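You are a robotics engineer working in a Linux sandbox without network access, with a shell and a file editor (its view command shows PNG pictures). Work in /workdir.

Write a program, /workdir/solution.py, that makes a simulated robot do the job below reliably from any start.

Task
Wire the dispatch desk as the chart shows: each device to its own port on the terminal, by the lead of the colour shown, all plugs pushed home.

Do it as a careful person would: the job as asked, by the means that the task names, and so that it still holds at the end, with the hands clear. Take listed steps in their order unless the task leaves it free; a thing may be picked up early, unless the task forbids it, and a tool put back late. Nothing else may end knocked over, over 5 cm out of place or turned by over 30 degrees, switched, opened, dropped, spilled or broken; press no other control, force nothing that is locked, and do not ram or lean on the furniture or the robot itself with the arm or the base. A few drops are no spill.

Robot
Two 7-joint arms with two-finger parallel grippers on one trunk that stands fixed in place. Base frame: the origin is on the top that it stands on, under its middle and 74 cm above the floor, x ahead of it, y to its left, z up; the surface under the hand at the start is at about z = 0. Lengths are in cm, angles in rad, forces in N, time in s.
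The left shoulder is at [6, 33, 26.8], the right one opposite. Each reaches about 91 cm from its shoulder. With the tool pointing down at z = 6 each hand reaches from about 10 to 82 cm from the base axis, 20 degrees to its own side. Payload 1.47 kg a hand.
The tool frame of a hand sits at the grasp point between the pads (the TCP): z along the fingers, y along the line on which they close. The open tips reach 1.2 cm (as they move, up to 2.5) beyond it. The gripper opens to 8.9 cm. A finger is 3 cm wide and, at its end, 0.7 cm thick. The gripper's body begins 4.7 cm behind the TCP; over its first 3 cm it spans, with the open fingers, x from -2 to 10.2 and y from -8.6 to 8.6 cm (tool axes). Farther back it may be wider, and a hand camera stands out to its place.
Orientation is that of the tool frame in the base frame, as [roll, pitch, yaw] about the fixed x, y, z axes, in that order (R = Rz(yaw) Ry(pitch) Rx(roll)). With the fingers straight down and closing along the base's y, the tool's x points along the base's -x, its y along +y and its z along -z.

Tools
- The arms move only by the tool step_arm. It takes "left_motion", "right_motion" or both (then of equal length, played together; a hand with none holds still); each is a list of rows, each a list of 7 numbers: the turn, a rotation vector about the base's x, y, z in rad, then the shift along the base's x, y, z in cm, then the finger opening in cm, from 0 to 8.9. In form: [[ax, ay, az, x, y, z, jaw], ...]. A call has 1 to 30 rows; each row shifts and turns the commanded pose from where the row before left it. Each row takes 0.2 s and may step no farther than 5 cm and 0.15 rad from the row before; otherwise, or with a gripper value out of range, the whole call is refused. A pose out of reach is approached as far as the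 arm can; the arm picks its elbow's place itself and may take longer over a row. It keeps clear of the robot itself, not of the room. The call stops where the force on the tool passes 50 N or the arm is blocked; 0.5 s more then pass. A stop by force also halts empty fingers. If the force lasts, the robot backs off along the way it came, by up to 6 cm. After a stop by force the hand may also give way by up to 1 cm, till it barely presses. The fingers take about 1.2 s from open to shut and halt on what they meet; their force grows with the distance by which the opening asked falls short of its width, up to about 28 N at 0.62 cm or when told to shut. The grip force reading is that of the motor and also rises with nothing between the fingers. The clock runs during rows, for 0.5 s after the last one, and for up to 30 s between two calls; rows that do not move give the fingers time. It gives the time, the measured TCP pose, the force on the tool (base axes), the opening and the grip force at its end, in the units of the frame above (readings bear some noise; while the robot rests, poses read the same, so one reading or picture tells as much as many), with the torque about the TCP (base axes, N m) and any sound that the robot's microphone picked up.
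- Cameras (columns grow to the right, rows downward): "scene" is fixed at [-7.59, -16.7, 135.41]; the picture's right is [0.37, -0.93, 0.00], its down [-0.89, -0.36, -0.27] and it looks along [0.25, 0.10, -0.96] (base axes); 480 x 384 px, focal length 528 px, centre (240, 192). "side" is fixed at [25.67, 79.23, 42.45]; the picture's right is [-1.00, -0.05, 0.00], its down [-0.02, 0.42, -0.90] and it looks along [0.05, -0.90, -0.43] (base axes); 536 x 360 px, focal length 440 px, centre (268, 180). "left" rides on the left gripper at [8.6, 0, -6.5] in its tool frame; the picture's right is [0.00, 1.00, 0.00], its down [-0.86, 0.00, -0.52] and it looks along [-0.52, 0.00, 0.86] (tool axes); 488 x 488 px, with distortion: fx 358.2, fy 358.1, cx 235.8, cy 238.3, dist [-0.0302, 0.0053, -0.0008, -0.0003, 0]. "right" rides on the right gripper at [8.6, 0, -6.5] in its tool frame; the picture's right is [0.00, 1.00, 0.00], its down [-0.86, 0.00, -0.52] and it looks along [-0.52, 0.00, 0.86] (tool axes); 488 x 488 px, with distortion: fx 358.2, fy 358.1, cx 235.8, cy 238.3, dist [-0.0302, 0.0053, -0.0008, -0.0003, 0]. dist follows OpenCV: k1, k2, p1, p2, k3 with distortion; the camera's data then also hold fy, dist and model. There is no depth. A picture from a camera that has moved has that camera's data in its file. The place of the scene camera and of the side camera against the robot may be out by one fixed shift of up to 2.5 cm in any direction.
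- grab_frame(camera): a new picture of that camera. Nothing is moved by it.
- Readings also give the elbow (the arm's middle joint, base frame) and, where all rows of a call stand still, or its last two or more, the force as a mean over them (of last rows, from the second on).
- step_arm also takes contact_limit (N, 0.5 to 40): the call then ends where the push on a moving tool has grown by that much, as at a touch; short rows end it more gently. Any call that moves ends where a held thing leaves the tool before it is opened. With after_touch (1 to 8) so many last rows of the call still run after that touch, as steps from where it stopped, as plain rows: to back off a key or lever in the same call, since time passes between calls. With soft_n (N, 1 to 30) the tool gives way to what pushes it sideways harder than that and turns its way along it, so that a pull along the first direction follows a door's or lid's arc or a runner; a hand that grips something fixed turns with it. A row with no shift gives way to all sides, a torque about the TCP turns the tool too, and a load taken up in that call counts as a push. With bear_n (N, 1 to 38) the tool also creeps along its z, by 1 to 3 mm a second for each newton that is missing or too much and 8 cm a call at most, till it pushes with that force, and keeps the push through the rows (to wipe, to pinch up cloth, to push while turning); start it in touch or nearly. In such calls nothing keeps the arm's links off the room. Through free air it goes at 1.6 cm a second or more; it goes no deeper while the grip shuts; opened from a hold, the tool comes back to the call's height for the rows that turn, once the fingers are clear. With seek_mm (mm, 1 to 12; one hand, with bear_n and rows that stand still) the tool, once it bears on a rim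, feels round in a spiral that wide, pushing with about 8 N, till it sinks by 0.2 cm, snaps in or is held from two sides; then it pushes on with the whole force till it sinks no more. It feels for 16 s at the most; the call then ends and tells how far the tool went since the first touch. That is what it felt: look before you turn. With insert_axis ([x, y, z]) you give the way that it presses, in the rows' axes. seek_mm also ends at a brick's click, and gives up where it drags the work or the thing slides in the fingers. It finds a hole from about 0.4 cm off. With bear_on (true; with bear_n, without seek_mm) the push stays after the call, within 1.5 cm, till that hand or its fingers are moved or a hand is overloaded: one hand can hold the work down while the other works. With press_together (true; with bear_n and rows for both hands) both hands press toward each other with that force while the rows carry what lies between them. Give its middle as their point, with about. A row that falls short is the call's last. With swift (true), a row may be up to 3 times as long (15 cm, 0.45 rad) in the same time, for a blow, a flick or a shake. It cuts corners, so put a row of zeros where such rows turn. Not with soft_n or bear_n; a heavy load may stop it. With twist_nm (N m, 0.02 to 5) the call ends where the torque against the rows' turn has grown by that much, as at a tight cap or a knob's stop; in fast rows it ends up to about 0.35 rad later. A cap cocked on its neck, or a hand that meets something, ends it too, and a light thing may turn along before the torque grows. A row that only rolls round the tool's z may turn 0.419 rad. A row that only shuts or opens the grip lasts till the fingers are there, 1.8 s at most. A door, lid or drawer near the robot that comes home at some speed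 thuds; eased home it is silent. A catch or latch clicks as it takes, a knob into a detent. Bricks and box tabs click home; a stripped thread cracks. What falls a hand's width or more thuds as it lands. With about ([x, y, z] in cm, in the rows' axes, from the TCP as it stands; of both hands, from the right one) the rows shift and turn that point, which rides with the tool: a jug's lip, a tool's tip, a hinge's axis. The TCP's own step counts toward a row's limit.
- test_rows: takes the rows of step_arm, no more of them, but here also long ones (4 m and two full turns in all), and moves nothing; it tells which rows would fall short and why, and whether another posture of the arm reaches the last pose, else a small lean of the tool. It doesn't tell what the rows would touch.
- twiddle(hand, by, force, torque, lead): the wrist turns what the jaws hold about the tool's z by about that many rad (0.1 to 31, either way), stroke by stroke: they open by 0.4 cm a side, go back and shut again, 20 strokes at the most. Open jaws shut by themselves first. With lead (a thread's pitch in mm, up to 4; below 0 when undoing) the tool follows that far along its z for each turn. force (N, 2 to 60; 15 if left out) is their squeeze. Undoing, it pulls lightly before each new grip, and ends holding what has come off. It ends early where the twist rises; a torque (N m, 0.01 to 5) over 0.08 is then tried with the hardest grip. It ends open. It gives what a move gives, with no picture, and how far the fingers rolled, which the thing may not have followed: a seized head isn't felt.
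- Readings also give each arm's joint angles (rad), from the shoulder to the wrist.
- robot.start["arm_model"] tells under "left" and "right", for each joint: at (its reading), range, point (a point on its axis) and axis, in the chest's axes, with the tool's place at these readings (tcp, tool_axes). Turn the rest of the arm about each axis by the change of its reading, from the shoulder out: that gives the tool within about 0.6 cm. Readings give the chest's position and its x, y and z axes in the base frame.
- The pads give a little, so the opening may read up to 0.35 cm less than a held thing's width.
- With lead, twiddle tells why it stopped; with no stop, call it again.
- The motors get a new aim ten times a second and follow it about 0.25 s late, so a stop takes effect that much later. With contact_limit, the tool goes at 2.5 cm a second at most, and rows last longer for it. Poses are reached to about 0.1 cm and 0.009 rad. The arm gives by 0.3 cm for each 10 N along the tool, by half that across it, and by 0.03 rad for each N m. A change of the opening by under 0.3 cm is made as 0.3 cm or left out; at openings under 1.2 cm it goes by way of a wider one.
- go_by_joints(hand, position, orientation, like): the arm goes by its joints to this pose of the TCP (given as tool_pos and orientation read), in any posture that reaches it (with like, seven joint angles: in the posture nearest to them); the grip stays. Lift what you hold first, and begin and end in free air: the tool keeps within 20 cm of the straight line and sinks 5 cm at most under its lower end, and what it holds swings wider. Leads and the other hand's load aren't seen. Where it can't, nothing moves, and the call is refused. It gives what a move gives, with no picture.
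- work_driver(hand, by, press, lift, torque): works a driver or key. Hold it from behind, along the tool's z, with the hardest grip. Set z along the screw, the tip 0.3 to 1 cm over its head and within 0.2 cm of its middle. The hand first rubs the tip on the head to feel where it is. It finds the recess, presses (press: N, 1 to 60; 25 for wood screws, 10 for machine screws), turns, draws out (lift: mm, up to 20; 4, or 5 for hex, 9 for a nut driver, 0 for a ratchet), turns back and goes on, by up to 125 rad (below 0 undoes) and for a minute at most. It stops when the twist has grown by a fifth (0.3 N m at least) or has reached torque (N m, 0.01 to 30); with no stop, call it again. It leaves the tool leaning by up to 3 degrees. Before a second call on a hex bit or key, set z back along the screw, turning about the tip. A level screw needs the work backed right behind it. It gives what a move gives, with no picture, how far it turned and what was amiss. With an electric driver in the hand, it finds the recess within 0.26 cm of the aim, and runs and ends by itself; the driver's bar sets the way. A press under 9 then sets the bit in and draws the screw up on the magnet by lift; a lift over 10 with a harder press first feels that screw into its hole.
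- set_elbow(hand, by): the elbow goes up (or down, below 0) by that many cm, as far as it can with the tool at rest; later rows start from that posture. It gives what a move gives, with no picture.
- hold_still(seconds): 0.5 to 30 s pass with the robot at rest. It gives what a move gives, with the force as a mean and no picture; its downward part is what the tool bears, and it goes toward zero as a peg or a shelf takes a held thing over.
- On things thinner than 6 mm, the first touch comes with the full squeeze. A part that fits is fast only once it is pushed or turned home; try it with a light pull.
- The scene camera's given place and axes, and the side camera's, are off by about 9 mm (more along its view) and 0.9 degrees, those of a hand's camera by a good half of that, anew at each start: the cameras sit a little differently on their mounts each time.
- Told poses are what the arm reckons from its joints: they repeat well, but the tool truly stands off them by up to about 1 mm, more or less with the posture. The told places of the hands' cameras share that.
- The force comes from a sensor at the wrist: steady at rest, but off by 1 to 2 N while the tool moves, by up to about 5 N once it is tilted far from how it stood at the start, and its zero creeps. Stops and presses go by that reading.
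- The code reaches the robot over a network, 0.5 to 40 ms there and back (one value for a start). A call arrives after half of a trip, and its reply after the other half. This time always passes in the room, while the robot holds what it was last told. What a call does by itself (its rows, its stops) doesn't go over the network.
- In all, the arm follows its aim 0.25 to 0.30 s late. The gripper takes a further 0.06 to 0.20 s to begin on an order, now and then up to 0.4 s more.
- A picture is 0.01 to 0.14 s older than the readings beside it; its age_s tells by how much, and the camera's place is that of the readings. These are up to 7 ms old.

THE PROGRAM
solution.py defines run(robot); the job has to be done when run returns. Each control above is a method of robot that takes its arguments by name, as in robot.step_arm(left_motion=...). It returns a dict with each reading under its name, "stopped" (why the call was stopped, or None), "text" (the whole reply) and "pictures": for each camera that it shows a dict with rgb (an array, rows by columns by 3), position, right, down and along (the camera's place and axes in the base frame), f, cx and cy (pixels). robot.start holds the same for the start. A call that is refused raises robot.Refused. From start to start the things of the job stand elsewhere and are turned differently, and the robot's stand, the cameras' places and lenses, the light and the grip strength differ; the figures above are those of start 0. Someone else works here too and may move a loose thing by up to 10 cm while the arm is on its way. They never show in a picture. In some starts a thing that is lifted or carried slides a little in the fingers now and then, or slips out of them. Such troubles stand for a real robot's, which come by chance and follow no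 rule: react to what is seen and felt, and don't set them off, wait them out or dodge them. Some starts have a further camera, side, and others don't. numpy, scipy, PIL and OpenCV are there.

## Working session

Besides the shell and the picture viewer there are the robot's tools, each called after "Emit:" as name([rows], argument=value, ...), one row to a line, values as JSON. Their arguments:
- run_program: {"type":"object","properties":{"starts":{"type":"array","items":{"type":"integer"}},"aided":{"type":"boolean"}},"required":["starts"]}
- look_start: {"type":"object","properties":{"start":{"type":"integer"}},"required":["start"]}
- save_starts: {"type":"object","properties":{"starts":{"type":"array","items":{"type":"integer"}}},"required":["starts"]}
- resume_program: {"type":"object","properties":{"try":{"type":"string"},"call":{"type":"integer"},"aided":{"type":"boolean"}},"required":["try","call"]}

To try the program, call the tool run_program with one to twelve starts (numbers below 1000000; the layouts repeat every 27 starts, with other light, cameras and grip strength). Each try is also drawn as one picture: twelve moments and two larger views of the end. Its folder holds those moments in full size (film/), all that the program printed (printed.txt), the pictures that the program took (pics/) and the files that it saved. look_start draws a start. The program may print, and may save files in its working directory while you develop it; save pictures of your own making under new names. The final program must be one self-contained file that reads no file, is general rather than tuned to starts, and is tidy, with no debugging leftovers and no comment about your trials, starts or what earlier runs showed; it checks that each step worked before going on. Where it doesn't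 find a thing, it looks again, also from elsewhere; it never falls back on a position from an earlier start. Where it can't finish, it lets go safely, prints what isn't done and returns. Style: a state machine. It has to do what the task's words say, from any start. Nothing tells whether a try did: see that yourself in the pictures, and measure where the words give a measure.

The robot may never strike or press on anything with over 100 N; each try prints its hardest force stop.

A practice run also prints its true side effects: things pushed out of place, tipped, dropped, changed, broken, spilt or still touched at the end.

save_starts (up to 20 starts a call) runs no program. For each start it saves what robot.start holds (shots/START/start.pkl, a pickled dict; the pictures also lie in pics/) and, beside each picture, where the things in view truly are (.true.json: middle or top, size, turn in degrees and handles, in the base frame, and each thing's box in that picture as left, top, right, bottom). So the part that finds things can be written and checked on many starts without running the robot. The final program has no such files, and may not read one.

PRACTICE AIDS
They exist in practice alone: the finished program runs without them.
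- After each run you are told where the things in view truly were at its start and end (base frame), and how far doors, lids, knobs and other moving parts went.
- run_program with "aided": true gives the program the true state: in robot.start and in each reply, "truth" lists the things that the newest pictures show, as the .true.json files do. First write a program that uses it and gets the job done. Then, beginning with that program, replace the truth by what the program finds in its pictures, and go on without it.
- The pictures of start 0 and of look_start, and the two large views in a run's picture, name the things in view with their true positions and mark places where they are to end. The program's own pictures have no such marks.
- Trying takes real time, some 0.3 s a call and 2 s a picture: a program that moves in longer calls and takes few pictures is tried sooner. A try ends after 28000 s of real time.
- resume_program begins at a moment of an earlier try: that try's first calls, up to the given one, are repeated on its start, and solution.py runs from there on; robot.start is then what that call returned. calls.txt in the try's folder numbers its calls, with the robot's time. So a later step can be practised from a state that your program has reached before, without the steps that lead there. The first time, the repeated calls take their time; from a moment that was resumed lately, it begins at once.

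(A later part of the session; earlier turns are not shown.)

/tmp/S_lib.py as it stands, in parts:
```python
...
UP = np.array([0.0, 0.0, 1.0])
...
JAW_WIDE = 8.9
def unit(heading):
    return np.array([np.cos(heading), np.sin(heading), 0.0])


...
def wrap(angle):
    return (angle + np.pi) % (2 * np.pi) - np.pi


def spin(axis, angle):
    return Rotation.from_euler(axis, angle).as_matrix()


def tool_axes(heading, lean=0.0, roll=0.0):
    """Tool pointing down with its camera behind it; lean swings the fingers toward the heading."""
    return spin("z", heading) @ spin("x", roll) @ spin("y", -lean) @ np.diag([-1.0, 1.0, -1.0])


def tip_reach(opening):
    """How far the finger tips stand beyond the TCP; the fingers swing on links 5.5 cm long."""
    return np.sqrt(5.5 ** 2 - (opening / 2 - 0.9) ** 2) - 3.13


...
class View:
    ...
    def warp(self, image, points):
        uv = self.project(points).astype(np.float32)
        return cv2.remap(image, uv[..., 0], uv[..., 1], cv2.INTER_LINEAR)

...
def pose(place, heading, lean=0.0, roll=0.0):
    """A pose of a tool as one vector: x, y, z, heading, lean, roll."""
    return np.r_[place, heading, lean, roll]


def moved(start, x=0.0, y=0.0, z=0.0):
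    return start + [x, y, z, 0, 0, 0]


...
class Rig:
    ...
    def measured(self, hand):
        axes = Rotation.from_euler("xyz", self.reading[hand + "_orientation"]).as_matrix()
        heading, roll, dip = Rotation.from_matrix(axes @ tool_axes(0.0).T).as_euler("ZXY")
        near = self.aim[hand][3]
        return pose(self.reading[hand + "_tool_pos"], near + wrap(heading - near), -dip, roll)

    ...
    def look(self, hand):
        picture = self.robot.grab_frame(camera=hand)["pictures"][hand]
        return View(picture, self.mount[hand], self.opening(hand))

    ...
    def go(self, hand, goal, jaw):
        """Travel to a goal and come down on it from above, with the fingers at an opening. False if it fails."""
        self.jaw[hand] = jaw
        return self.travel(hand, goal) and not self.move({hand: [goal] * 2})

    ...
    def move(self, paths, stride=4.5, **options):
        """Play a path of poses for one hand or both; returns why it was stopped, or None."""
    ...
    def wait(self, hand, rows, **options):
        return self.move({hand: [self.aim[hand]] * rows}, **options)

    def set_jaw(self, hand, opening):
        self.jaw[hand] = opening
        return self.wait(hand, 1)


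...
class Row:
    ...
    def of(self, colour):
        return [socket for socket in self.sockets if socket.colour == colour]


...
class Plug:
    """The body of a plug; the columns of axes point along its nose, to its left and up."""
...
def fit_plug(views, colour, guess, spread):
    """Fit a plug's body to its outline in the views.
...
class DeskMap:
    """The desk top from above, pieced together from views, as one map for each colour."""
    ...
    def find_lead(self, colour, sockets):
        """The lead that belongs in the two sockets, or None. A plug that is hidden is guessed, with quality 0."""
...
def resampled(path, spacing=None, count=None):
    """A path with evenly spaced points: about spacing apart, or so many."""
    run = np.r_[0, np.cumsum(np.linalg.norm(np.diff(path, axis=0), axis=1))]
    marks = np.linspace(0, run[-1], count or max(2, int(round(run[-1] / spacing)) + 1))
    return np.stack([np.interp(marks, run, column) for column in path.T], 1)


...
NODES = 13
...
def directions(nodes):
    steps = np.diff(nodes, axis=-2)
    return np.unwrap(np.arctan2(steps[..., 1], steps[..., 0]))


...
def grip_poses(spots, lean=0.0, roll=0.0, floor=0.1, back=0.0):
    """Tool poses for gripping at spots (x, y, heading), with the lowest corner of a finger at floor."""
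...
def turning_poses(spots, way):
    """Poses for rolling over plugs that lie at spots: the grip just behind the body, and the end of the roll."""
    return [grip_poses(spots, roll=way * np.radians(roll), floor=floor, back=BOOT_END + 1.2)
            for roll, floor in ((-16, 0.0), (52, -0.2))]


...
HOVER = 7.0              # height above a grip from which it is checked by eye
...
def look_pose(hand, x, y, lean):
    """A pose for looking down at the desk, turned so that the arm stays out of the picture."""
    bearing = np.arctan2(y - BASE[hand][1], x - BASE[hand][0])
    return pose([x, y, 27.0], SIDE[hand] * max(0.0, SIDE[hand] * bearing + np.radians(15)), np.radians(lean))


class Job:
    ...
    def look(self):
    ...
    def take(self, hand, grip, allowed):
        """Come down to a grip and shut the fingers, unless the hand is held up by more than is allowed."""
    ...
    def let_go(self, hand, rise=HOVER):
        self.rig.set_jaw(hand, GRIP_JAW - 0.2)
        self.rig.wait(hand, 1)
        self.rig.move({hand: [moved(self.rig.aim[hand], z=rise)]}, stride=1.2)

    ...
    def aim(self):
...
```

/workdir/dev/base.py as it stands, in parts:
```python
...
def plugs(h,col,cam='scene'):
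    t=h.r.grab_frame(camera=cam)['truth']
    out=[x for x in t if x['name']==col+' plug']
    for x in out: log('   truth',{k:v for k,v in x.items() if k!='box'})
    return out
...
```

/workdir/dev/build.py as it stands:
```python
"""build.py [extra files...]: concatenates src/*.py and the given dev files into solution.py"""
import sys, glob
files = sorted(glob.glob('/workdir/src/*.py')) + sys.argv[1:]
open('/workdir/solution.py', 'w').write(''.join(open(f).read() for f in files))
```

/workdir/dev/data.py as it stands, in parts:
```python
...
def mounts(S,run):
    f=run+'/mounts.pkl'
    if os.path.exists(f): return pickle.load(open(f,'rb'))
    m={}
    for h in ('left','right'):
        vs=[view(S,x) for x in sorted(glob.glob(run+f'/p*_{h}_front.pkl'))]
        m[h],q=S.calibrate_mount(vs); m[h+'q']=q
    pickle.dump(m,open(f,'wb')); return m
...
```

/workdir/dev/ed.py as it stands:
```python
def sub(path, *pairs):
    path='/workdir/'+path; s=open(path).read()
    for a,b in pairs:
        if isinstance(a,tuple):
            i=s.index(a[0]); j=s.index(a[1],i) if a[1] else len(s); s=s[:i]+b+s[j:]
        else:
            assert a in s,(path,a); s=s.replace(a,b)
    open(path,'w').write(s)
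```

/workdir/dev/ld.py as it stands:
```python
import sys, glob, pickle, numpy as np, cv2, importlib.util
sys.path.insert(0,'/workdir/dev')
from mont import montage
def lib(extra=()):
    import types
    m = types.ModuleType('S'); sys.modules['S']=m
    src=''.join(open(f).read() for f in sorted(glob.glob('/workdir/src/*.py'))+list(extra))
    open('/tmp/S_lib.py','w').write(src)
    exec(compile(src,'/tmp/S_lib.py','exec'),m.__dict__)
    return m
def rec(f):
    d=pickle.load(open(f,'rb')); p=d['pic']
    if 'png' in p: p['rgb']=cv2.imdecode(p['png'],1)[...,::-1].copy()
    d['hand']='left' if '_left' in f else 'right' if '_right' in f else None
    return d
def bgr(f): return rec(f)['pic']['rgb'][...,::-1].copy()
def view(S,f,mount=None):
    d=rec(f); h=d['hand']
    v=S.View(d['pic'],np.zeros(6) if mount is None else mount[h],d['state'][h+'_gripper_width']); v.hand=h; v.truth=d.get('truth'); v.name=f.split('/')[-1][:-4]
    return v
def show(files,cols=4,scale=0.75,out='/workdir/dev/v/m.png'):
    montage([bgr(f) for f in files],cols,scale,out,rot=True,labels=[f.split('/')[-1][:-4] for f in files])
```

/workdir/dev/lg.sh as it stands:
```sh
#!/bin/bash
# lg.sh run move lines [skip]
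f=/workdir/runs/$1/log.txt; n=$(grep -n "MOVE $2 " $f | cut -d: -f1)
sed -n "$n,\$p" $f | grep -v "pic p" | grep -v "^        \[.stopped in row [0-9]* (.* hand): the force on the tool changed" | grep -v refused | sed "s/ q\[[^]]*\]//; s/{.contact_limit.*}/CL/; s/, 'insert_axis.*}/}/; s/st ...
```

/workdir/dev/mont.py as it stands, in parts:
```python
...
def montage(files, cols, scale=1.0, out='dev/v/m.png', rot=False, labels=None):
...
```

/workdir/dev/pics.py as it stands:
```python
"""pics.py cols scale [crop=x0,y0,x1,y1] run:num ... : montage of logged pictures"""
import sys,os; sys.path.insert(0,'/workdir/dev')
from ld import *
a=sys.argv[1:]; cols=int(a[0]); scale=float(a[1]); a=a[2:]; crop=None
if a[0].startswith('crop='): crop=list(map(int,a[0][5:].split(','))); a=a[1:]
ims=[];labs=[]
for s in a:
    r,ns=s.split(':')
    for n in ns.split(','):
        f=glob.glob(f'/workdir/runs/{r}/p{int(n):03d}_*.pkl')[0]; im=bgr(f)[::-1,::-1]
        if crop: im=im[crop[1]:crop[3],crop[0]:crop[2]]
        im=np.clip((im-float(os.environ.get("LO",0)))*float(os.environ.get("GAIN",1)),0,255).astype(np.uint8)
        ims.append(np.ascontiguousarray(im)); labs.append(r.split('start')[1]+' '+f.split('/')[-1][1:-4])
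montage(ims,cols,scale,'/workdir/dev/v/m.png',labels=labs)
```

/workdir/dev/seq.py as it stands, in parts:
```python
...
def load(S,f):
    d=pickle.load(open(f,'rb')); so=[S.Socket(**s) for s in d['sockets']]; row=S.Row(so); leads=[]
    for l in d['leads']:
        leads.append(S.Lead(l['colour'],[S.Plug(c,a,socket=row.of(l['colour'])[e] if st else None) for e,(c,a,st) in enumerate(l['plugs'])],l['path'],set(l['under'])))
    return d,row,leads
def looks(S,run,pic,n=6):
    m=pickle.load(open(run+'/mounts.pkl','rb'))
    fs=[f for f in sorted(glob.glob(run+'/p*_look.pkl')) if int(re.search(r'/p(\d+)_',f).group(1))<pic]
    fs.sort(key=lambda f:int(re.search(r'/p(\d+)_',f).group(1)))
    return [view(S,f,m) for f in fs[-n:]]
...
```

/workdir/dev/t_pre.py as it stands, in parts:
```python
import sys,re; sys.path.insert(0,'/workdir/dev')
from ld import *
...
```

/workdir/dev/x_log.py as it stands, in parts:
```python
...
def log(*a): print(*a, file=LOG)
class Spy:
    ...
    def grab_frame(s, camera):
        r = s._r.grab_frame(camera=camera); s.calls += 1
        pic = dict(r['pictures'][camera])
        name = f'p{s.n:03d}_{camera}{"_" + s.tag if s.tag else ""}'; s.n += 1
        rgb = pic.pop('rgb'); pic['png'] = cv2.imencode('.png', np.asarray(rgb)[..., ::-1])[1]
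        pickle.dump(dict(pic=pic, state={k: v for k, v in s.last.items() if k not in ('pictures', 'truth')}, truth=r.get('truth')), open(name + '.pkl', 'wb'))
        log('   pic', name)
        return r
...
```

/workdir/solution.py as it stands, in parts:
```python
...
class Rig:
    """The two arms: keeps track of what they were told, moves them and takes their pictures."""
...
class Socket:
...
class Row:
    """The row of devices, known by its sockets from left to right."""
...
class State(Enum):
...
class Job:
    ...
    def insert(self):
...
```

```bash
cd /workdir && cat > dev/mk_resume.py <<'E'
"""mk_resume.py RUN MOVE maxmoves 'python code using job': builds a solution.py that resumes before that move's plan"""
import sys,pickle,re,os,numpy as np
run='/workdir/runs/'+sys.argv[1]; k=int(sys.argv[2]); d=pickle.load(open(f'{run}/m{k:02d}.pkl','rb')); m=pickle.load(open(run+'/mounts.pkl','rb'))
call=int(re.search(rf'MOVE {k} .* call (\d+)',open(run+'/log.txt').read()).group(1))
calls=[l.split() for l in open(run+'/calls.txt') if l[0].isdigit()]
call=max(int(c[0]) for c in calls if int(c[0])<=call and c[-1]=='grab_frame')
so=[{**s,'place':s['place'].tolist(),'kind':str(s['kind']),'filled':bool(s['filled']),'snapped':bool(s['snapped']),'misses':int(s.get('misses',0))} for s in d['sockets']]
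code=sys.argv[4] if len(sys.argv)>4 else 'pass'
open('/workdir/dev/x_res.py','w').write(f'''
PLAN_LIMIT = {int(sys.argv[3])+1}
def _resume(job):
    job.rig.mount = {{h: np.array(v) for h, v in { {h:m[h].tolist() for h in ('left','right')} }.items()}}
    pickle.dump(dict(job.rig.mount), open('mounts.pkl', 'wb'))
    job.row = Row([Socket(**{{**s, 'place': np.array(s['place'])}}) for s in {so}])
    exec({code!r}, {{**globals(), 'job': job}})
    state = State.LOOK
    while state:
        state = getattr(job, state.value)()
Job.run = _resume
''')
os.system('python3 /workdir/dev/build.py /workdir/dev/x_log.py /workdir/dev/x_run.py /workdir/dev/x_res.py'); print('resume at call',call)
E
python3 - <<'E'
import sys; sys.path.insert(0,'/workdir/dev')
from ed import sub
sub('dev/x_run.py',("""{'I' if m.socket else 'p' if m.plug else 'c'}{m.hand[0].upper()}\"""","""{'I' if m.socket else 'T' if m.turn_for else 'p' if m.plug else 'c'}{m.hand[0].upper()}{abs(round(np.degrees(m.style.get('roll', 0)))) or ''}\""""),
(" clock {spy.last[\"clock\"]} real"," lift {m.lift:.1f} clock {spy.last[\"clock\"]} real"),
("_reaches = Rig.reaches","""_grip = fit_gripped_plug
def fit_gripped_plug(view, colour, guess):
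    p = _grip(view, colour, guess)
    if colour == 'white':
        log('   fit', colour, 'q%.2f' % p.quality, p.centre, 'd', (p.centre - guess.centre) @ guess.axes, np.degrees(Rotation.from_matrix(guess.axes.T @ p.axes).as_rotvec()))
    return p
_reaches = Rig.reaches"""))
sub('dev/x_log.py',("""            extra = [""","""            if s.tag == 'turn' and 'pictures' in l:
                for cam, pic in l['pictures'].items():
                    if cam in hands or cam == 'side': cv2.imwrite(f't{s.calls:03d}_{cam}.png', np.asarray(pic['rgb'])[..., ::-1])
            extra = ["""))
E
python3 dev/mk_resume.py 014_start17 7 5 "
for s in job.row.of('green'): s.misses = 2
_m = Planner.moves
Planner.moves = lambda self: [m for m in _m(self) if m.lead.colour == 'green']
"; head -3 runs/014_start17/calls.txt
```

```text
resume at call 199
1 2.3 s go_by_joints
2 4.1 s go_by_joints
3 6.0 s step_arm
```

Emit:
resume_program(try="014_start17", call=199)

```text
start 17: the program ran to its end; ended at 570 s after 149 calls; force stops 0; side effects: none; picture: runs/015_start17/film.png
truly, at the start (base frame, cm): blue lead middle [30.4, -6.0, 0.3]; blue plug middle [32.1, 17.4, 0.8], turned -4.0 degrees; blue plug middle [28.6, -29.3, 0.8], turned 176.0 degrees; green lead middle [31.8, -36.9, 0.3]; green plug middle [34.1, -19.1, 0.8], turned -7.0 degrees; green plug middle [29.5, -54.7, 0.8], turned 173.0 degrees; red lead middle [31.7, 16.0, 0.5]; red plug middle [32.6, 33.9, 0.8], turned 1.0 degrees; red plug middle [33.5, -1.9, 0.8], turned -179.0 degrees; white lead middle [20.9, -18.0, 0.3]; white plug middle [27.0, 0.5, 0.8], turned -18.0 degrees; white plug middle [14.9, -36.5, 0.8], turned 162.0 degrees; yellow lead middle [19.9, 13.2, 0.3]; yellow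 plug middle [22.0, 32.7, 0.8], turned -6.0 degrees; yellow plug middle [17.9, -6.4, 0.8], turned 174.0 degrees; wiring chart middle [62.8, -3.0, 13.3], turned -90.0 degrees
truly, at the end (base frame, cm): blue lead middle [27.6, 16.9, 1.4]; blue plug middle [37.4, 31.5, 3.4], turned -89.0 degrees; blue plug middle [37.4, 1.6, 3.4], turned -90.0 degrees; green lead middle [23.7, -33.3, 0.9]; green plug middle [20.1, -16.5, 0.9], turned 173.0 degrees; green plug middle [22.4, -51.2, 0.9], turned -79.0 degrees; red lead middle [22.2, 23.1, 0.6]; red plug middle [33.8, 35.6, 0.8], turned -46.0 degrees; red plug middle [18.8, 6.4, 0.8], turned -179.0 degrees; white lead middle [24.9, -18.2, 1.2]; white plug middle [23.2, 0.0, 0.8], turned -5.0 degrees; white plug middle [37.4, -29.0, 3.5], turned -90.0 degrees; yellow lead middle [19.9, 13.2, 0.3]; yellow plug middle [22.0, 32.7, 0.8], turned -6.0 degrees; yellow plug middle [17.9, -6.4, 0.8], turned 174.0 degrees
Not done: no plug is home in the sockets for green at y = 17, green at y = 5, red at y = -2, white at y = -6, yellow at y = -9, red at y = -19, yellow at y = -40
gpR gTR gpR gcR gcR !plan>finish clock 570 real 1490
```

```bash
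cd /workdir && W=170 dev/lg.sh 015_start17 2 30; ls runs/015_start17/t*; python3 dev/seq.py 015_start17 1 5 2 0.16
```

```text
MOVE 2 gTR cost -2.14 way [[22.0, -50.0, -98.0], [29.0, -50.0, -70.0]]
== approach
#40 [394.2] r [22.51, -48.55, 9.82] h-97.5 l11.9 r0.2 F[-0.4, 0.7, 0.3] w2.65 
fit green q0.93 [ 22.24 -49.97   0.44] d [ 0.26 -0.06 -0.22] [-1.78 -1.44 -1.42]
== grip
#42 [397.9] r [22.44, -48.98, 2.76] h-98.9 l11.8 r0.2 F[-0.1, 0.9, -0.1] w2.65 CL
#43 [399.2] r [22.45, -48.88, 2.79] h-98.9 l11.9 r0.2 F[-0.1, 0.9, 1.0] w1.6 
#44 [400.2] r [22.45, -48.87, 2.79] h-98.9 l11.9 r0.2 F[-0.2, 0.7, 1.0] w1.6 
== carry
#45 [404.2] r [28.7, -48.66, 4.75] h-69.8 l12.3 r0.2 F[-0.9, 0.3, -0.1] w1.6 CL
== put_down
#46 [405.7] r [28.66, -48.65, 2.94] h-69.8 l11.9 r0.5 F[-0.9, 0.4, -0.1] w1.6 CL
== turn
#47 [407.7] r [28.62, -48.75, 2.96] h-69.9 l11.9 r0.5 F[-0.8, 0.5, -0.1] w2.39 
#48 [408.5] r [28.62, -48.74, 2.95] h-69.8 l11.9 r0.5 F[-0.7, 0.5, -0.1] w2.39 
#49 [409.6] r [28.61, -48.74, 5.43] h-69.9 l11.9 r0.5 F[-0.6, 0.5, -0.1] w2.39 
#50 [412.8] r [28.33, -46.04, 2.89] h-69.6 l0.1 r-16.1 F[0.3, 1.1, 1.1] w2.39 CL STOP11 touch
#51 [413.5] r [28.4, -45.98, 2.86] h-69.6 l0.1 r-16.0 F[0.1, 2.5, 5.0] w2.39 
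#52 [414.9] r [28.31, -45.97, 2.63] h-69.6 l0.1 r-15.9 F[0.1, 0.9, 0.5] w0.71 
#53 [415.9] r [28.32, -45.97, 2.64] h-69.6 l0.1 r-15.9 F[0.0, 0.9, 0.4] w0.71 
#54 [420.3] r [26.0, -46.85, 2.91] h-69.9 l-0.0 r52.3 F[-0.4, -2.5, -1.1] w0.71 CL
#55 [421.3] r [26.01, -46.84, 2.91] h-69.9 l-0.0 r52.3 F[-0.5, -2.3, -1.0] w1.48 
#56 [422.2] r [26.01, -46.84, 2.91] h-69.9 l-0.0 r52.3 F[-0.5, -2.2, -1.0] w1.48 
#57 [426.6] r [23.08, -47.96, 12.29] h-69.9 l0.0 r-0.2 F[-0.3, 0.3, 0.1] w1.48 
== release
#58 [427.8] r [23.08, -47.97, 12.29] h-69.9 l0.0 r-0.2 F[-0.5, 0.1, 0.0] w2.39 
#59 [428.6] r [23.08, -47.97, 12.29] h-69.9 l0.0 r-0.2 F[-0.5, 0.2, -0.1] w2.39 
#60 [430.4] r [23.02, -47.94, 19.34] h-69.9 l-0.2 r0.1 F[-0.2, 0.1, -0.2] w2.39 
== look
#61 [431.9] r [23.01, -47.99, 24.96] h-69.9 l-0.1 r0.0 F[-0.5, 0.4, 0.0] w8.88 ls: cannot access 'runs/015_start17/t*': No such file or directory
```

View /workdir/dev/v/m.png

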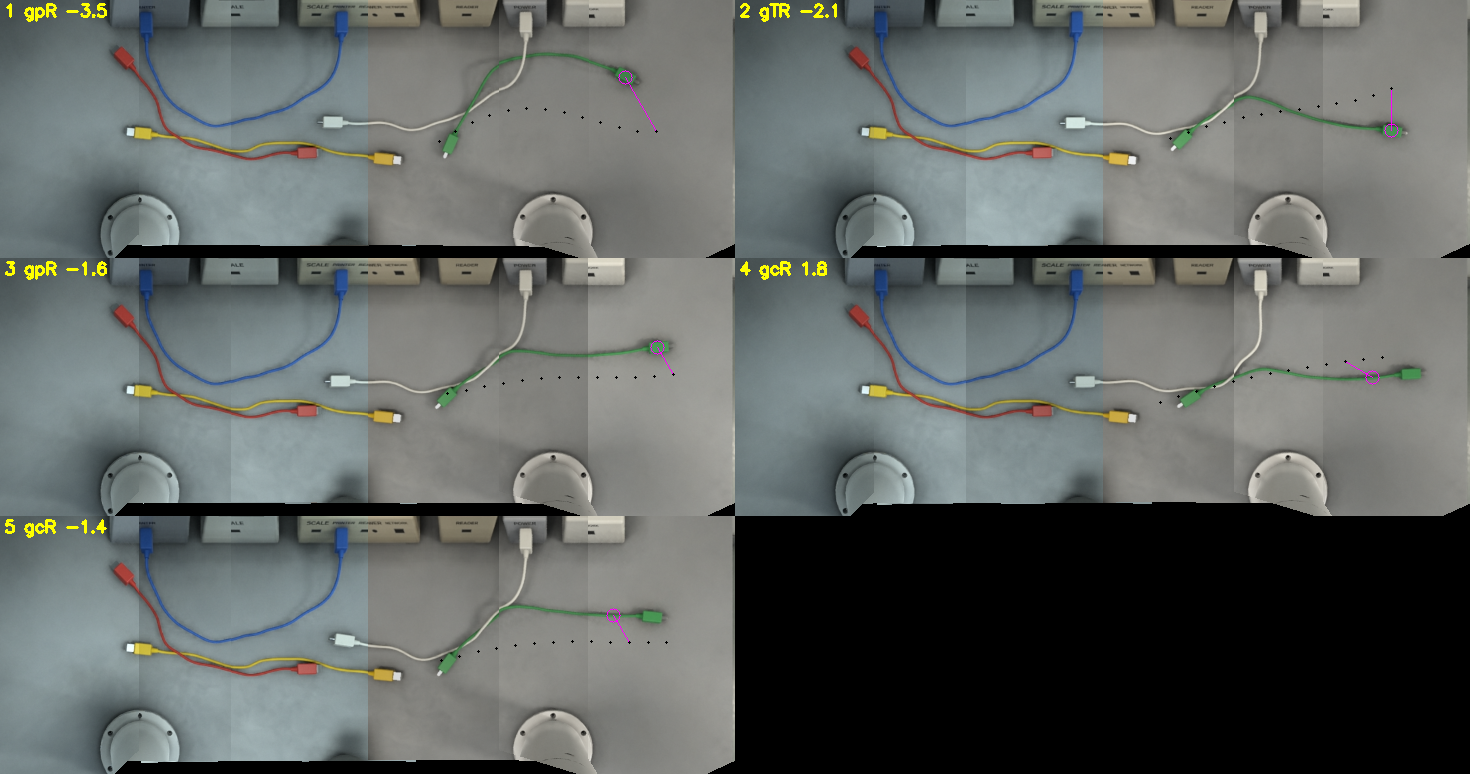

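```bash
cd /workdir && W=150 dev/lg.sh 015_start17 3 9; ls runs/015_start17/ | grep -E "approach|look" | tr '\n' ' ' | cut -c1-900; python3 - <<'E'
import sys; sys.path.insert(0,'/workdir/dev')
from seq import *
S=lib(); run='/workdir/runs/015_start17'; ims=[]
for e in (0,1):
  for k in range(1,6):
    d,row,leads=load(S,f'{run}/m{k:02d}.pkl'); p=[l for l in leads if l.colour=='green'][0].plugs[e]
    v=min(looks(S,run,d['pic']),key=lambda v:np.linalg.norm(v.place-p.centre))
    A,B=np.meshgrid(np.arange(4,-4,-.03),np.arange(3,-3,-.03),indexing='ij')
    ims.append(v.warp(v.rgb,p.centre+A[...,None]*p.axes[:,0]+B[...,None]*p.axes[:,1])[...,::-1].copy())
montage(ims,5,1.0,'/workdir/dev/v/m.png',labels=range(99))
E
```

```text
MOVE 3 gpR cost -1.64 way [[29.0, -50.0, -264.0], [25.0, -52.0, -264.0]]
== approach
#76 [453.0] r [28.9, -49.89, 9.48] h96.5 l0.1 r0.2 F[-0.7, 0.3, 0.0] w2.56 
fit green q0.76 [ 28.84 -49.68   0.49] d [-0.26 -0.02 -0.24] [-0.27  1.79 -2.93]
== grip
#78 [456.9] r [28.95, -49.6, 2.54] h93.5 l0.1 r0.2 F[0.1, 0.2, 0.6] w2.56 CL
#79 [458.0] r [28.95, -49.6, 2.54] h93.5 l0.1 r0.2 F[0.1, 0.6, 0.7] w1.6 
#80 [459.0] r [28.95, -49.6, 2.54] h93.5 l0.1 r0.2 F[0.1, 0.4, 0.6] w1.6 
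== carry
p000_left_look.pkl p001_right_look.pkl p002_left_look.pkl p003_right_look.pkl p004_left_look.pkl p005_right_look.pkl p006_right_approach.pkl p007_left_look.pkl p008_right_look.pkl p009_left_look.pkl p010_right_look.pkl p011_left_look.pkl p012_right_look.pkl p013_right_approach.pkl p014_left_look.pkl p015_right_look.pkl p016_left_look.pkl p017_right_look.pkl p018_left_look.pkl p019_right_look.pkl p020_right_approach.pkl p021_left_look.pkl p022_right_look.pkl p023_left_look.pkl p024_right_look.pkl p025_left_look.pkl p026_right_look.pkl p027_right_approach.pkl p028_left_look.pkl p029_right_look.pkl p030_left_look.pkl p031_right_look.pkl p032_left_look.pkl p033_right_look.pkl p034_right_approach.pkl p035_left_look.pkl p036_right_look.pkl p037_left_look.pkl p038_right_look.pkl p039_left_look.pkl p040_right_look.pkl 
```

View /workdir/dev/v/m.png

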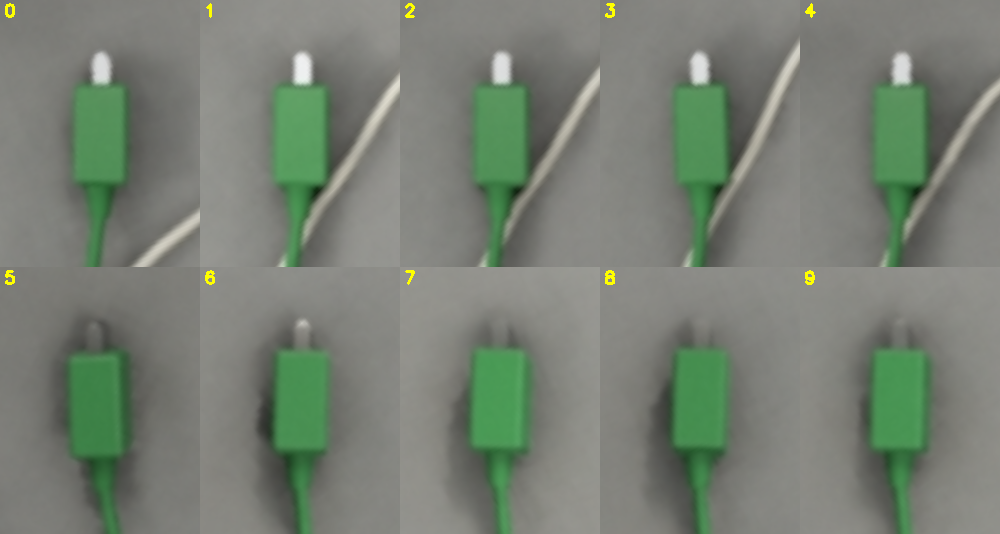

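```bash
cd /workdir && head -2 runs/015_start17/calls.txt; sed -n 243,248p runs/015_start17/calls.txt; cat > dev/x_turn.py <<'E'

def run(robot):
    spy = Spy(robot); job = Job(spy); rig = job.rig; hand = 'right'
    def snap(tag):
        spy.tag = tag; rig.look(hand)
    now = rig.measured(hand)
    centre = now[:3] + tool_axes(now[3]) @ [0, 0, 0] + 1.12 * unit(now[3])
    spot = np.r_[centre[:2], now[3]]
    for way, top in ((1, 52), (-1, 52)):
        first, last = turning_poses(spot, way)
        job.let_go(hand, 2.5)
        job.take(hand, first, 0.4); snap('taken')
        middle = moved((first + last) / 2, z=0.3)
        rig.move({hand: [middle]}, stride=0.5, contact_limit=6); snap('middle')
        rig.move({hand: [last]}, stride=0.5, contact_limit=6); snap('last')
        rig.set_jaw(hand, 1.5); rig.wait(hand, 2); snap('open')
        away = moved(rig.aim[hand], *(-4.0 * tool_axes(*last[3:])[:, 2]))
        rig.move({hand: [away]}, stride=0.6); snap('away')
        rig.move({hand: [pose(away[:3] + HOVER * UP, last[3]), moved(grip_poses(spot), z=HOVER)]}, stride=0.6); snap('above')
        view = rig.look(hand)
        p = fit_plug([view], 'green', Plug(np.r_[spot[:2], 0.8], spin('z', spot[2])), (0.6, 0.8, 0.1, 0.02, 0.06, 0.15))
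        spot = np.r_[p.centre[:2], p.heading]; log(spot, p.quality)
        rig.move({hand: [moved(grip_poses(spot), z=2.0)]})
E
python3 dev/build.py dev/x_log.py dev/x_turn.py
```

```text
1 2.3 s go_by_joints
2 4.1 s go_by_joints
243 400.2 s step_arm
244 404.2 s step_arm
245 405.7 s step_arm
246 407.7 s step_arm
247 408.5 s step_arm
248 409.6 s step_arm
```

Emit:
resume_program(try="015_start17", call=245)

```text
start 17: the program ran to its end; ended at 456 s after 42 calls; force stops 0; side effects: none; picture: runs/016_start17/film.png
truly, at the start (base frame, cm): blue lead middle [30.4, -6.0, 0.3]; blue plug middle [32.1, 17.4, 0.8], turned -4.0 degrees; blue plug middle [28.6, -29.3, 0.8], turned 176.0 degrees; green lead middle [31.8, -36.9, 0.3]; green plug middle [34.1, -19.1, 0.8], turned -7.0 degrees; green plug middle [29.5, -54.7, 0.8], turned 173.0 degrees; red lead middle [31.7, 16.0, 0.5]; red plug middle [32.6, 33.9, 0.8], turned 1.0 degrees; red plug middle [33.5, -1.9, 0.8], turned -179.0 degrees; white lead middle [20.9, -18.0, 0.3]; white plug middle [27.0, 0.5, 0.8], turned -18.0 degrees; white plug middle [14.9, -36.5, 0.8], turned 162.0 degrees; yellow lead middle [19.9, 13.2, 0.3]; yellow plug middle [22.0, 32.7, 0.8], turned -6.0 degrees; yellow plug middle [17.9, -6.4, 0.8], turned 174.0 degrees; wiring chart middle [62.8, -3.0, 13.3], turned -90.0 degrees
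truly, at the end (base frame, cm): blue lead middle [27.6, 16.9, 1.4]; blue plug middle [37.4, 31.5, 3.4], turned -89.0 degrees; blue plug middle [37.4, 1.6, 3.4], turned -90.0 degrees; green lead middle [26.5, -32.8, 1.0]; green plug middle [21.1, -16.4, 0.9], turned -168.0 degrees; green plug middle [27.7, -50.6, 0.9], turned -90.0 degrees; red lead middle [22.2, 23.1, 0.6]; red plug middle [33.8, 35.6, 0.8], turned -46.0 degrees; red plug middle [18.8, 6.4, 0.8], turned -179.0 degrees; white lead middle [25.5, -17.6, 1.2]; white plug middle [23.4, 0.9, 0.8], turned -1.0 degrees; white plug middle [37.4, -29.0, 3.5], turned -90.0 degrees; yellow lead middle [19.9, 13.2, 0.3]; yellow plug middle [22.0, 32.7, 0.8], turned -6.0 degrees; yellow plug middle [17.9, -6.4, 0.8], turned 174.0 degrees; spares box middle [65.0, -48.0, 3.0], turned -86.0 degrees
```

```bash
cd /workdir && python3 dev/pics.py 7 1.1 crop=140,90,350,380 016_start17:0,1,2,3,4,5,6,7,8,9,10,11,12,13; sed 's/ q\[[^]]*\]//' runs/016_start17/log.txt | grep -v pic | cut -c1-120 | head -40
```

```text
   #1 [407.7] r [28.64, -48.76, 2.95] h-69.9 l11.9 r0.5 F[-0.8, 0.4, -0.2] w2.39   (4s)
   #2 [408.5] r [28.64, -48.75, 2.95] h-69.8 l11.9 r0.5 F[-0.7, 0.5, -0.1] w2.39   (1s)
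   #3 [409.6] r [28.59, -48.76, 5.44] h-69.9 l11.9 r0.5 F[-0.7, 0.5, -0.1] w2.39   (1s)
   #4 [412.7] r [28.27, -45.99, 2.89] h-70.1 l0.1 r-16.5 F[0.0, 0.7, 1.8] w2.39 {'contact_limit': 4} stopped in row 11 (
        ["stopped in row 11 (right hand): the force on the tool changed by as much as was asked; the commanded pose now 
   #5 [413.5] r [28.4, -46.02, 2.84] h-69.9 l-0.0 r-16.2 F[0.0, 2.4, 4.6] w2.39   (1s)
   #6 [414.9] r [28.26, -46.08, 2.66] h-70.0 l0.1 r-16.2 F[0.5, 1.2, 1.7] w0.76   (3s)
   #7 [415.9] r [28.26, -46.08, 2.66] h-70.0 l0.1 r-16.2 F[0.2, 1.3, 1.7] w0.76   (2s)
   #9 [417.6] r [27.19, -46.5, 3.16] h-69.7 l0.1 r18.2 F[-0.6, -0.6, 0.1] w0.76 {'contact_limit': 6}  (6s)
   #11 [421.1] r [26.0, -46.94, 2.84] h-69.6 l0.4 r52.2 F[-0.6, -2.5, -1.0] w0.76 {'contact_limit': 6}  (13s)
   #13 [422.2] r [26.01, -46.93, 2.83] h-69.6 l0.4 r52.1 F[-0.5, -2.3, -0.7] w1.48   (3s)
   #14 [423.1] r [26.01, -46.93, 2.84] h-69.6 l0.4 r52.1 F[-0.4, -2.4, -0.9] w1.48   (1s)
   #16 [425.2] r [23.05, -48.09, 5.33] h-69.6 l0.4 r52.1 F[-0.4, -2.4, -1.0] w1.48   (3s)
   #18 [430.6] r [29.08, -49.83, 9.32] h-69.8 l-0.0 r0.1 F[-0.7, 0.3, 0.2] w1.48   (8s)
[ 29.24 -50.18  -1.49] 0.9310344827586207
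   #21 [432.1] r [29.28, -50.3, 4.34] h-85.5 l-0.1 r0.3 F[-0.6, 0.2, 0.1] w1.48   (2s)
   #22 [433.2] r [29.28, -50.3, 4.34] h-85.4 l-0.1 r0.4 F[-0.6, 0.2, 0.2] w2.39   (2s)
   #23 [434.0] r [29.28, -50.29, 4.34] h-85.4 l-0.1 r0.4 F[-0.6, 0.1, 0.1] w2.39   (1s)
   #24 [435.2] r [29.25, -50.29, 6.87] h-85.5 l-0.1 r0.4 F[-0.6, 0.3, 0.2] w2.39   (2s)
   #25 [438.8] r [28.38, -46.67, 2.9] h-85.3 l0.1 r15.9 F[-1.3, -0.2, 0.4] w2.39 {'contact_limit': 4} stopped in row 14 
        ["stopped in row 14 (right hand): the force on the tool changed by as much as was asked; the commanded pose now 
   #26 [439.6] r [28.38, -46.68, 2.89] h-85.4 l0.1 r15.8 F[-3.2, -0.2, 7.2] w2.39   (2s)
   #27 [441.2] r [28.39, -46.66, 2.66] h-85.4 l-0.0 r15.8 F[-1.2, -0.4, -0.4] w0.8   (4s)
   #28 [442.1] r [28.39, -46.67, 2.66] h-85.4 l0.1 r15.8 F[-1.2, -0.3, -0.5] w0.8   (2s)
   #30 [443.8] r [29.58, -46.54, 3.11] h-85.7 l0.2 r-17.8 F[0.3, 1.0, 0.6] w0.8 {'contact_limit': 6}  (7s)
   #32 [446.2] r [29.18, -47.46, 4.12] h-86.7 l0.9 r-42.2 F[1.9, 1.1, 1.6] w0.8 {'contact_limit': 6} stopped in row 5 (r
        ['the right wrist leant on something, up to 67 N', 'hardest press of base, trunk or arm so far: 60 N', 'stops so
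   #34 [447.4] r [29.17, -47.46, 4.11] h-86.6 l0.8 r-42.3 F[1.8, 0.9, 1.8] w1.44   (4s)
        ['hardest press of base, trunk or arm so far: 60 N', 'stops so far: 1']
   #35 [448.3] r [29.17, -47.46, 4.11] h-86.6 l0.8 r-42.3 F[1.8, 1.0, 1.8] w1.44   (2s)
        ['hardest press of base, trunk or arm so far: 60 N', 'stops so far: 1']
   #37 [450.4] r [32.34, -47.26, 6.63] h-86.6 l0.8 r-42.2 F[1.8, 1.2, 1.7] w1.44   (3s)
        ['hardest press of base, trunk or arm so far: 60 N', 'stops so far: 1']
   #39 [455.4] r [29.21, -50.28, 9.46] h-85.6 l-0.3 r-0.2 F[-0.6, 0.3, 0.2] w1.44   (8s)
        ['hardest press of base, trunk or arm so far: 60 N', 'stops so far: 1']
[ 28.07 -51.35  -1.56] 0.9310344827586207
   #42 [456.5] r [28.02, -51.34, 4.41] h-89.7 l0.2 r0.0 F[-0.6, 0.2, 0.2] w1.44   (2s)
        ['hardest press of base, trunk or arm so far: 60 N', 'stops so far: 1']
```

View /workdir/dev/v/m.png

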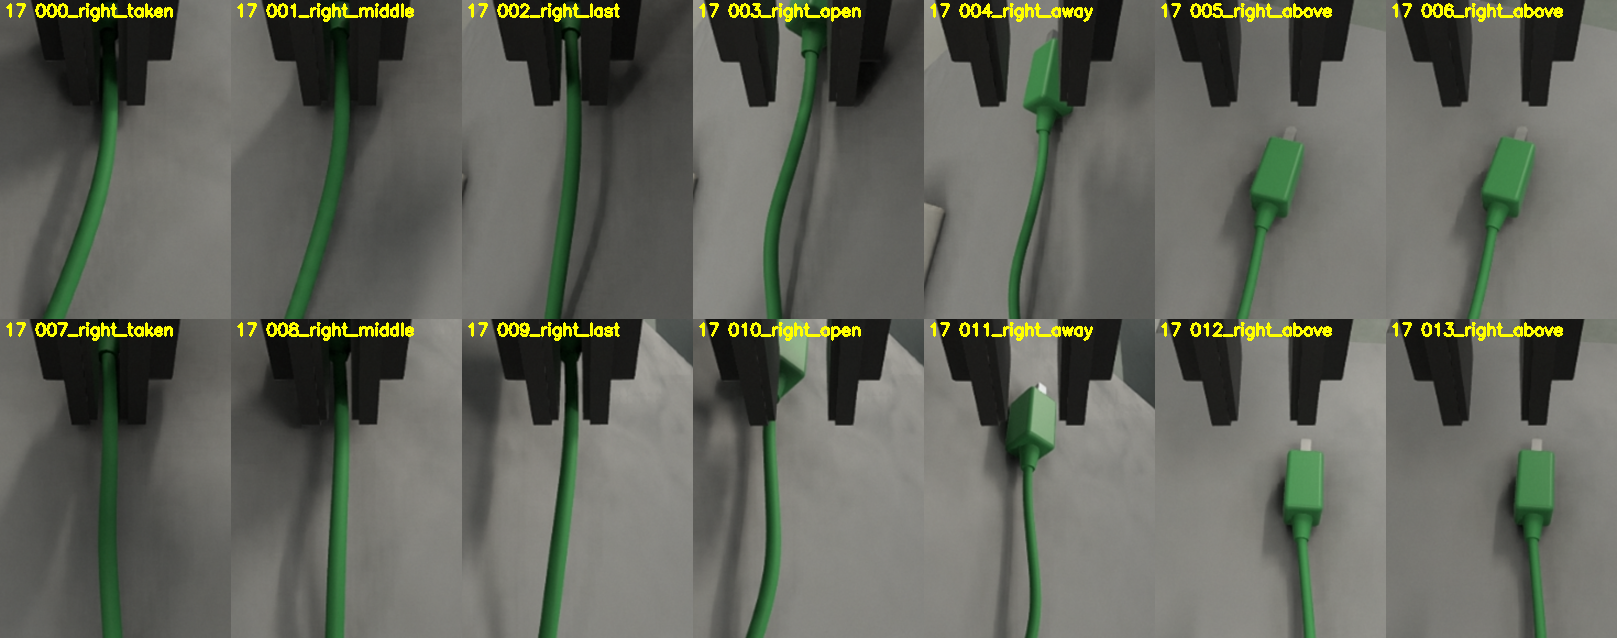

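```bash
cd /workdir && cat > dev/x_turn.py <<'E'

def _resume(job):
    rig = job.rig; spy = rig.robot; hand = 'right'
    rig.mount = {h: np.array(v) for h, v in MOUNT.items()}
    pickle.dump(dict(job.rig.mount), open('mounts.pkl', 'wb'))
    job.row = Row([Socket(**{**s, 'place': np.array(s['place'])}) for s in SOCKETS])
    job.let_go(hand)
    def see():
        rig.go(hand, look_pose(hand, 25, -34, -20), JAW_WIDE); spy.tag = 'see'; views = [rig.look(hand)]
        return DeskMap(views, job.row).find_lead('green', job.row.of('green'))
    lead = see()
    for node, s in ((7, 0.68), (7, 0.68), (8, -0.68)):
        nodes = resampled(lead.path[:, :2], count=NODES)
        along = directions(nodes)[node - 1:node + 1].mean()
        spot = np.r_[nodes[node], wrap(along + np.pi / 2)]; log('spot', spot)
        top = np.r_[spot[:2], tip_reach(0.0) + 0.3, spot[2], 0, 0]
        rig.go(hand, moved(top, z=2.0), 0.0)
        rig.move({hand: [moved(top, z=-0.3)]}, stride=0.1, contact_limit=2.5)
        rig.wait(hand, 3, bear_n=4)
        rig.move({hand: [moved(rig.aim[hand], *(s * unit(spot[2])))]}, stride=0.1, bear_n=4)
        rig.wait(hand, 2)
        rig.move({hand: [moved(rig.aim[hand], z=3)]}, stride=1.0)
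        lead = see() or lead
def run(robot):
    _resume(Job(Spy(robot)))
E
python3 - <<'E'
import pickle
d=pickle.load(open('/workdir/runs/015_start17/m02.pkl','rb')); m=pickle.load(open('/workdir/runs/015_start17/mounts.pkl','rb'))
so=[{**s,'place':s['place'].tolist(),'kind':str(s['kind']),'filled':bool(s['filled']),'snapped':bool(s['snapped'])} for s in d['sockets']]
open('/workdir/dev/x_state.py','w').write(f"\nSOCKETS = {so}\nMOUNT = { {h:m[h].tolist() for h in m} }\n")
E
python3 dev/build.py dev/x_log.py dev/x_state.py dev/x_turn.py
```

```text
(no output)
```

Emit:
resume_program(try="015_start17", call=245)

```text
start 17: the program ran to its end; ended at 467 s after 40 calls; force stops 0; side effects: none; picture: runs/017_start17/film.png
truly, at the start (base frame, cm): blue lead middle [30.4, -6.0, 0.3]; blue plug middle [32.1, 17.4, 0.8], turned -4.0 degrees; blue plug middle [28.6, -29.3, 0.8], turned 176.0 degrees; green lead middle [31.8, -36.9, 0.3]; green plug middle [34.1, -19.1, 0.8], turned -7.0 degrees; green plug middle [29.5, -54.7, 0.8], turned 173.0 degrees; red lead middle [31.7, 16.0, 0.5]; red plug middle [32.6, 33.9, 0.8], turned 1.0 degrees; red plug middle [33.5, -1.9, 0.8], turned -179.0 degrees; white lead middle [20.9, -18.0, 0.3]; white plug middle [27.0, 0.5, 0.8], turned -18.0 degrees; white plug middle [14.9, -36.5, 0.8], turned 162.0 degrees; yellow lead middle [19.9, 13.2, 0.3]; yellow plug middle [22.0, 32.7, 0.8], turned -6.0 degrees; yellow plug middle [17.9, -6.4, 0.8], turned 174.0 degrees; wiring chart middle [62.8, -3.0, 13.3], turned -90.0 degrees
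truly, at the end (base frame, cm): blue lead middle [27.6, 16.9, 1.4]; blue plug middle [37.4, 31.5, 3.4], turned -89.0 degrees; blue plug middle [37.4, 1.6, 3.4], turned -90.0 degrees; green lead middle [26.8, -32.1, 1.0]; green plug middle [21.0, -16.1, 0.9], turned -147.0 degrees; green plug middle [29.0, -49.8, 0.9], turned -41.0 degrees; red lead middle [22.2, 23.1, 0.6]; red plug middle [33.8, 35.6, 0.8], turned -46.0 degrees; red plug middle [18.8, 6.4, 0.8], turned -179.0 degrees; white lead middle [25.6, -17.3, 1.2]; white plug middle [23.5, 1.2, 0.8], turned 0.0 degrees; white plug middle [37.4, -29.0, 3.5], turned -90.0 degrees; yellow lead middle [19.9, 13.2, 0.3]; yellow plug middle [22.0, 32.7, 0.8], turned -6.0 degrees; yellow plug middle [17.9, -6.4, 0.8], turned 174.0 degrees
```

```bash
cd /workdir && python3 dev/pics.py 2 1.6 crop=0,120,488,420 017_start17:0,1,2,3; sed 's/ q\[[^]]*\]//' runs/017_start17/log.txt | grep -v "pic\|go_by\|stopped in row [0-9]* (right hand): the force on the tool changed by as much as was asked; the commanded pose now" | cut -c1-120 | tail -n +5| head -40;
```

```text
   #6 [414.4] r [25.03, -34.05, 27.01] h-18.0 l-20.0 r0.1 F[0.8, 0.5, 0.9] w8.88   (1s)
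spot [ 26.32 -34.75  -0.12]
   #9 [417.9] r [26.27, -34.77, 4.59] h-6.6 l-0.1 r-0.0 F[-0.9, 0.3, 0.3] w0.0   (2s)
   #11 [423.7] r [26.36, -34.79, 2.8] h-6.6 l0.1 r0.0 F[-0.4, 0.2, 3.5] w0.0 {'bear_n': 4}  (5s)
   #12 [425.7] r [26.99, -34.85, 2.79] h-6.6 l-0.1 r-0.1 F[-2.8, -0.3, 5.2] w0.0 {'bear_n': 4}  (7s)
   #13 [426.6] r [26.99, -34.85, 2.79] h-6.6 l-0.1 r-0.1 F[-2.5, -0.2, 5.4] w0.0   (4s)
   #14 [428.6] r [27.12, -34.78, 5.65] h-6.6 l0.0 r-0.0 F[-0.3, 0.2, 0.3] w0.0   (4s)
   #15 [430.2] r [27.03, -34.83, 24.88] h-6.4 l0.2 r0.2 F[-0.5, 0.5, -0.2] w8.88   (2s)
   #17 [432.2] r [25.08, -34.01, 26.96] h-18.1 l-20.0 r0.1 F[0.6, 0.7, 0.6] w8.88   (1s)
spot [ 27.03 -34.81  -0.1 ]
   #20 [436.4] r [27.08, -34.8, 4.54] h-5.4 l-0.1 r-0.2 F[-0.5, 0.7, 0.4] w0.0   (3s)
   #22 [442.3] r [27.05, -34.78, 2.81] h-5.4 l-0.2 r-0.2 F[-1.3, 0.3, 3.6] w0.0 {'bear_n': 4}  (4s)
   #23 [444.2] r [27.73, -34.88, 2.81] h-5.4 l-0.2 r-0.2 F[-2.4, 1.1, 4.7] w0.0 {'bear_n': 4}  (8s)
   #24 [445.2] r [27.74, -34.88, 2.81] h-5.4 l-0.2 r-0.2 F[-2.5, 1.1, 4.6] w0.0   (4s)
   #25 [446.6] r [27.69, -34.88, 5.71] h-5.4 l-0.1 r-0.2 F[-0.2, 0.5, 0.4] w0.0   (4s)
   #26 [448.2] r [27.71, -34.92, 24.94] h-5.6 l0.1 r0.2 F[-0.4, 0.1, -0.2] w8.88   (2s)
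   #28 [450.2] r [24.99, -34.02, 26.97] h-18.0 l-20.0 r-0.0 F[0.7, 0.7, 0.7] w8.88   (1s)
spot [ 27.65 -37.92   0.04]
   #31 [453.6] r [27.61, -37.96, 4.67] h2.0 l-0.1 r0.1 F[-0.4, 0.1, 0.2] w0.0   (2s)
   #33 [459.4] r [27.64, -37.94, 2.79] h2.0 l-0.1 r0.0 F[-1.8, 0.3, 4.1] w0.0 {'bear_n': 4}  (4s)
   #34 [461.4] r [27.1, -37.98, 2.8] h2.0 l0.3 r-0.0 F[1.8, 0.6, 5.3] w0.0 {'bear_n': 4}  (8s)
   #35 [462.4] r [27.1, -37.98, 2.8] h2.0 l0.3 r-0.0 F[1.8, 0.6, 5.4] w0.0   (4s)
   #36 [463.5] r [26.93, -37.95, 5.68] h2.0 l-0.0 r0.1 F[-0.4, 0.2, -0.1] w0.0   (4s)
   #37 [465.1] r [26.88, -37.88, 24.88] h2.0 l0.1 r-0.1 F[-0.4, 0.2, 0.2] w8.88   (3s)
   #39 [467.2] r [24.96, -34.0, 26.98] h-17.9 l-20.1 r0.0 F[0.8, 0.7, 1.2] w8.88   (1s)
```

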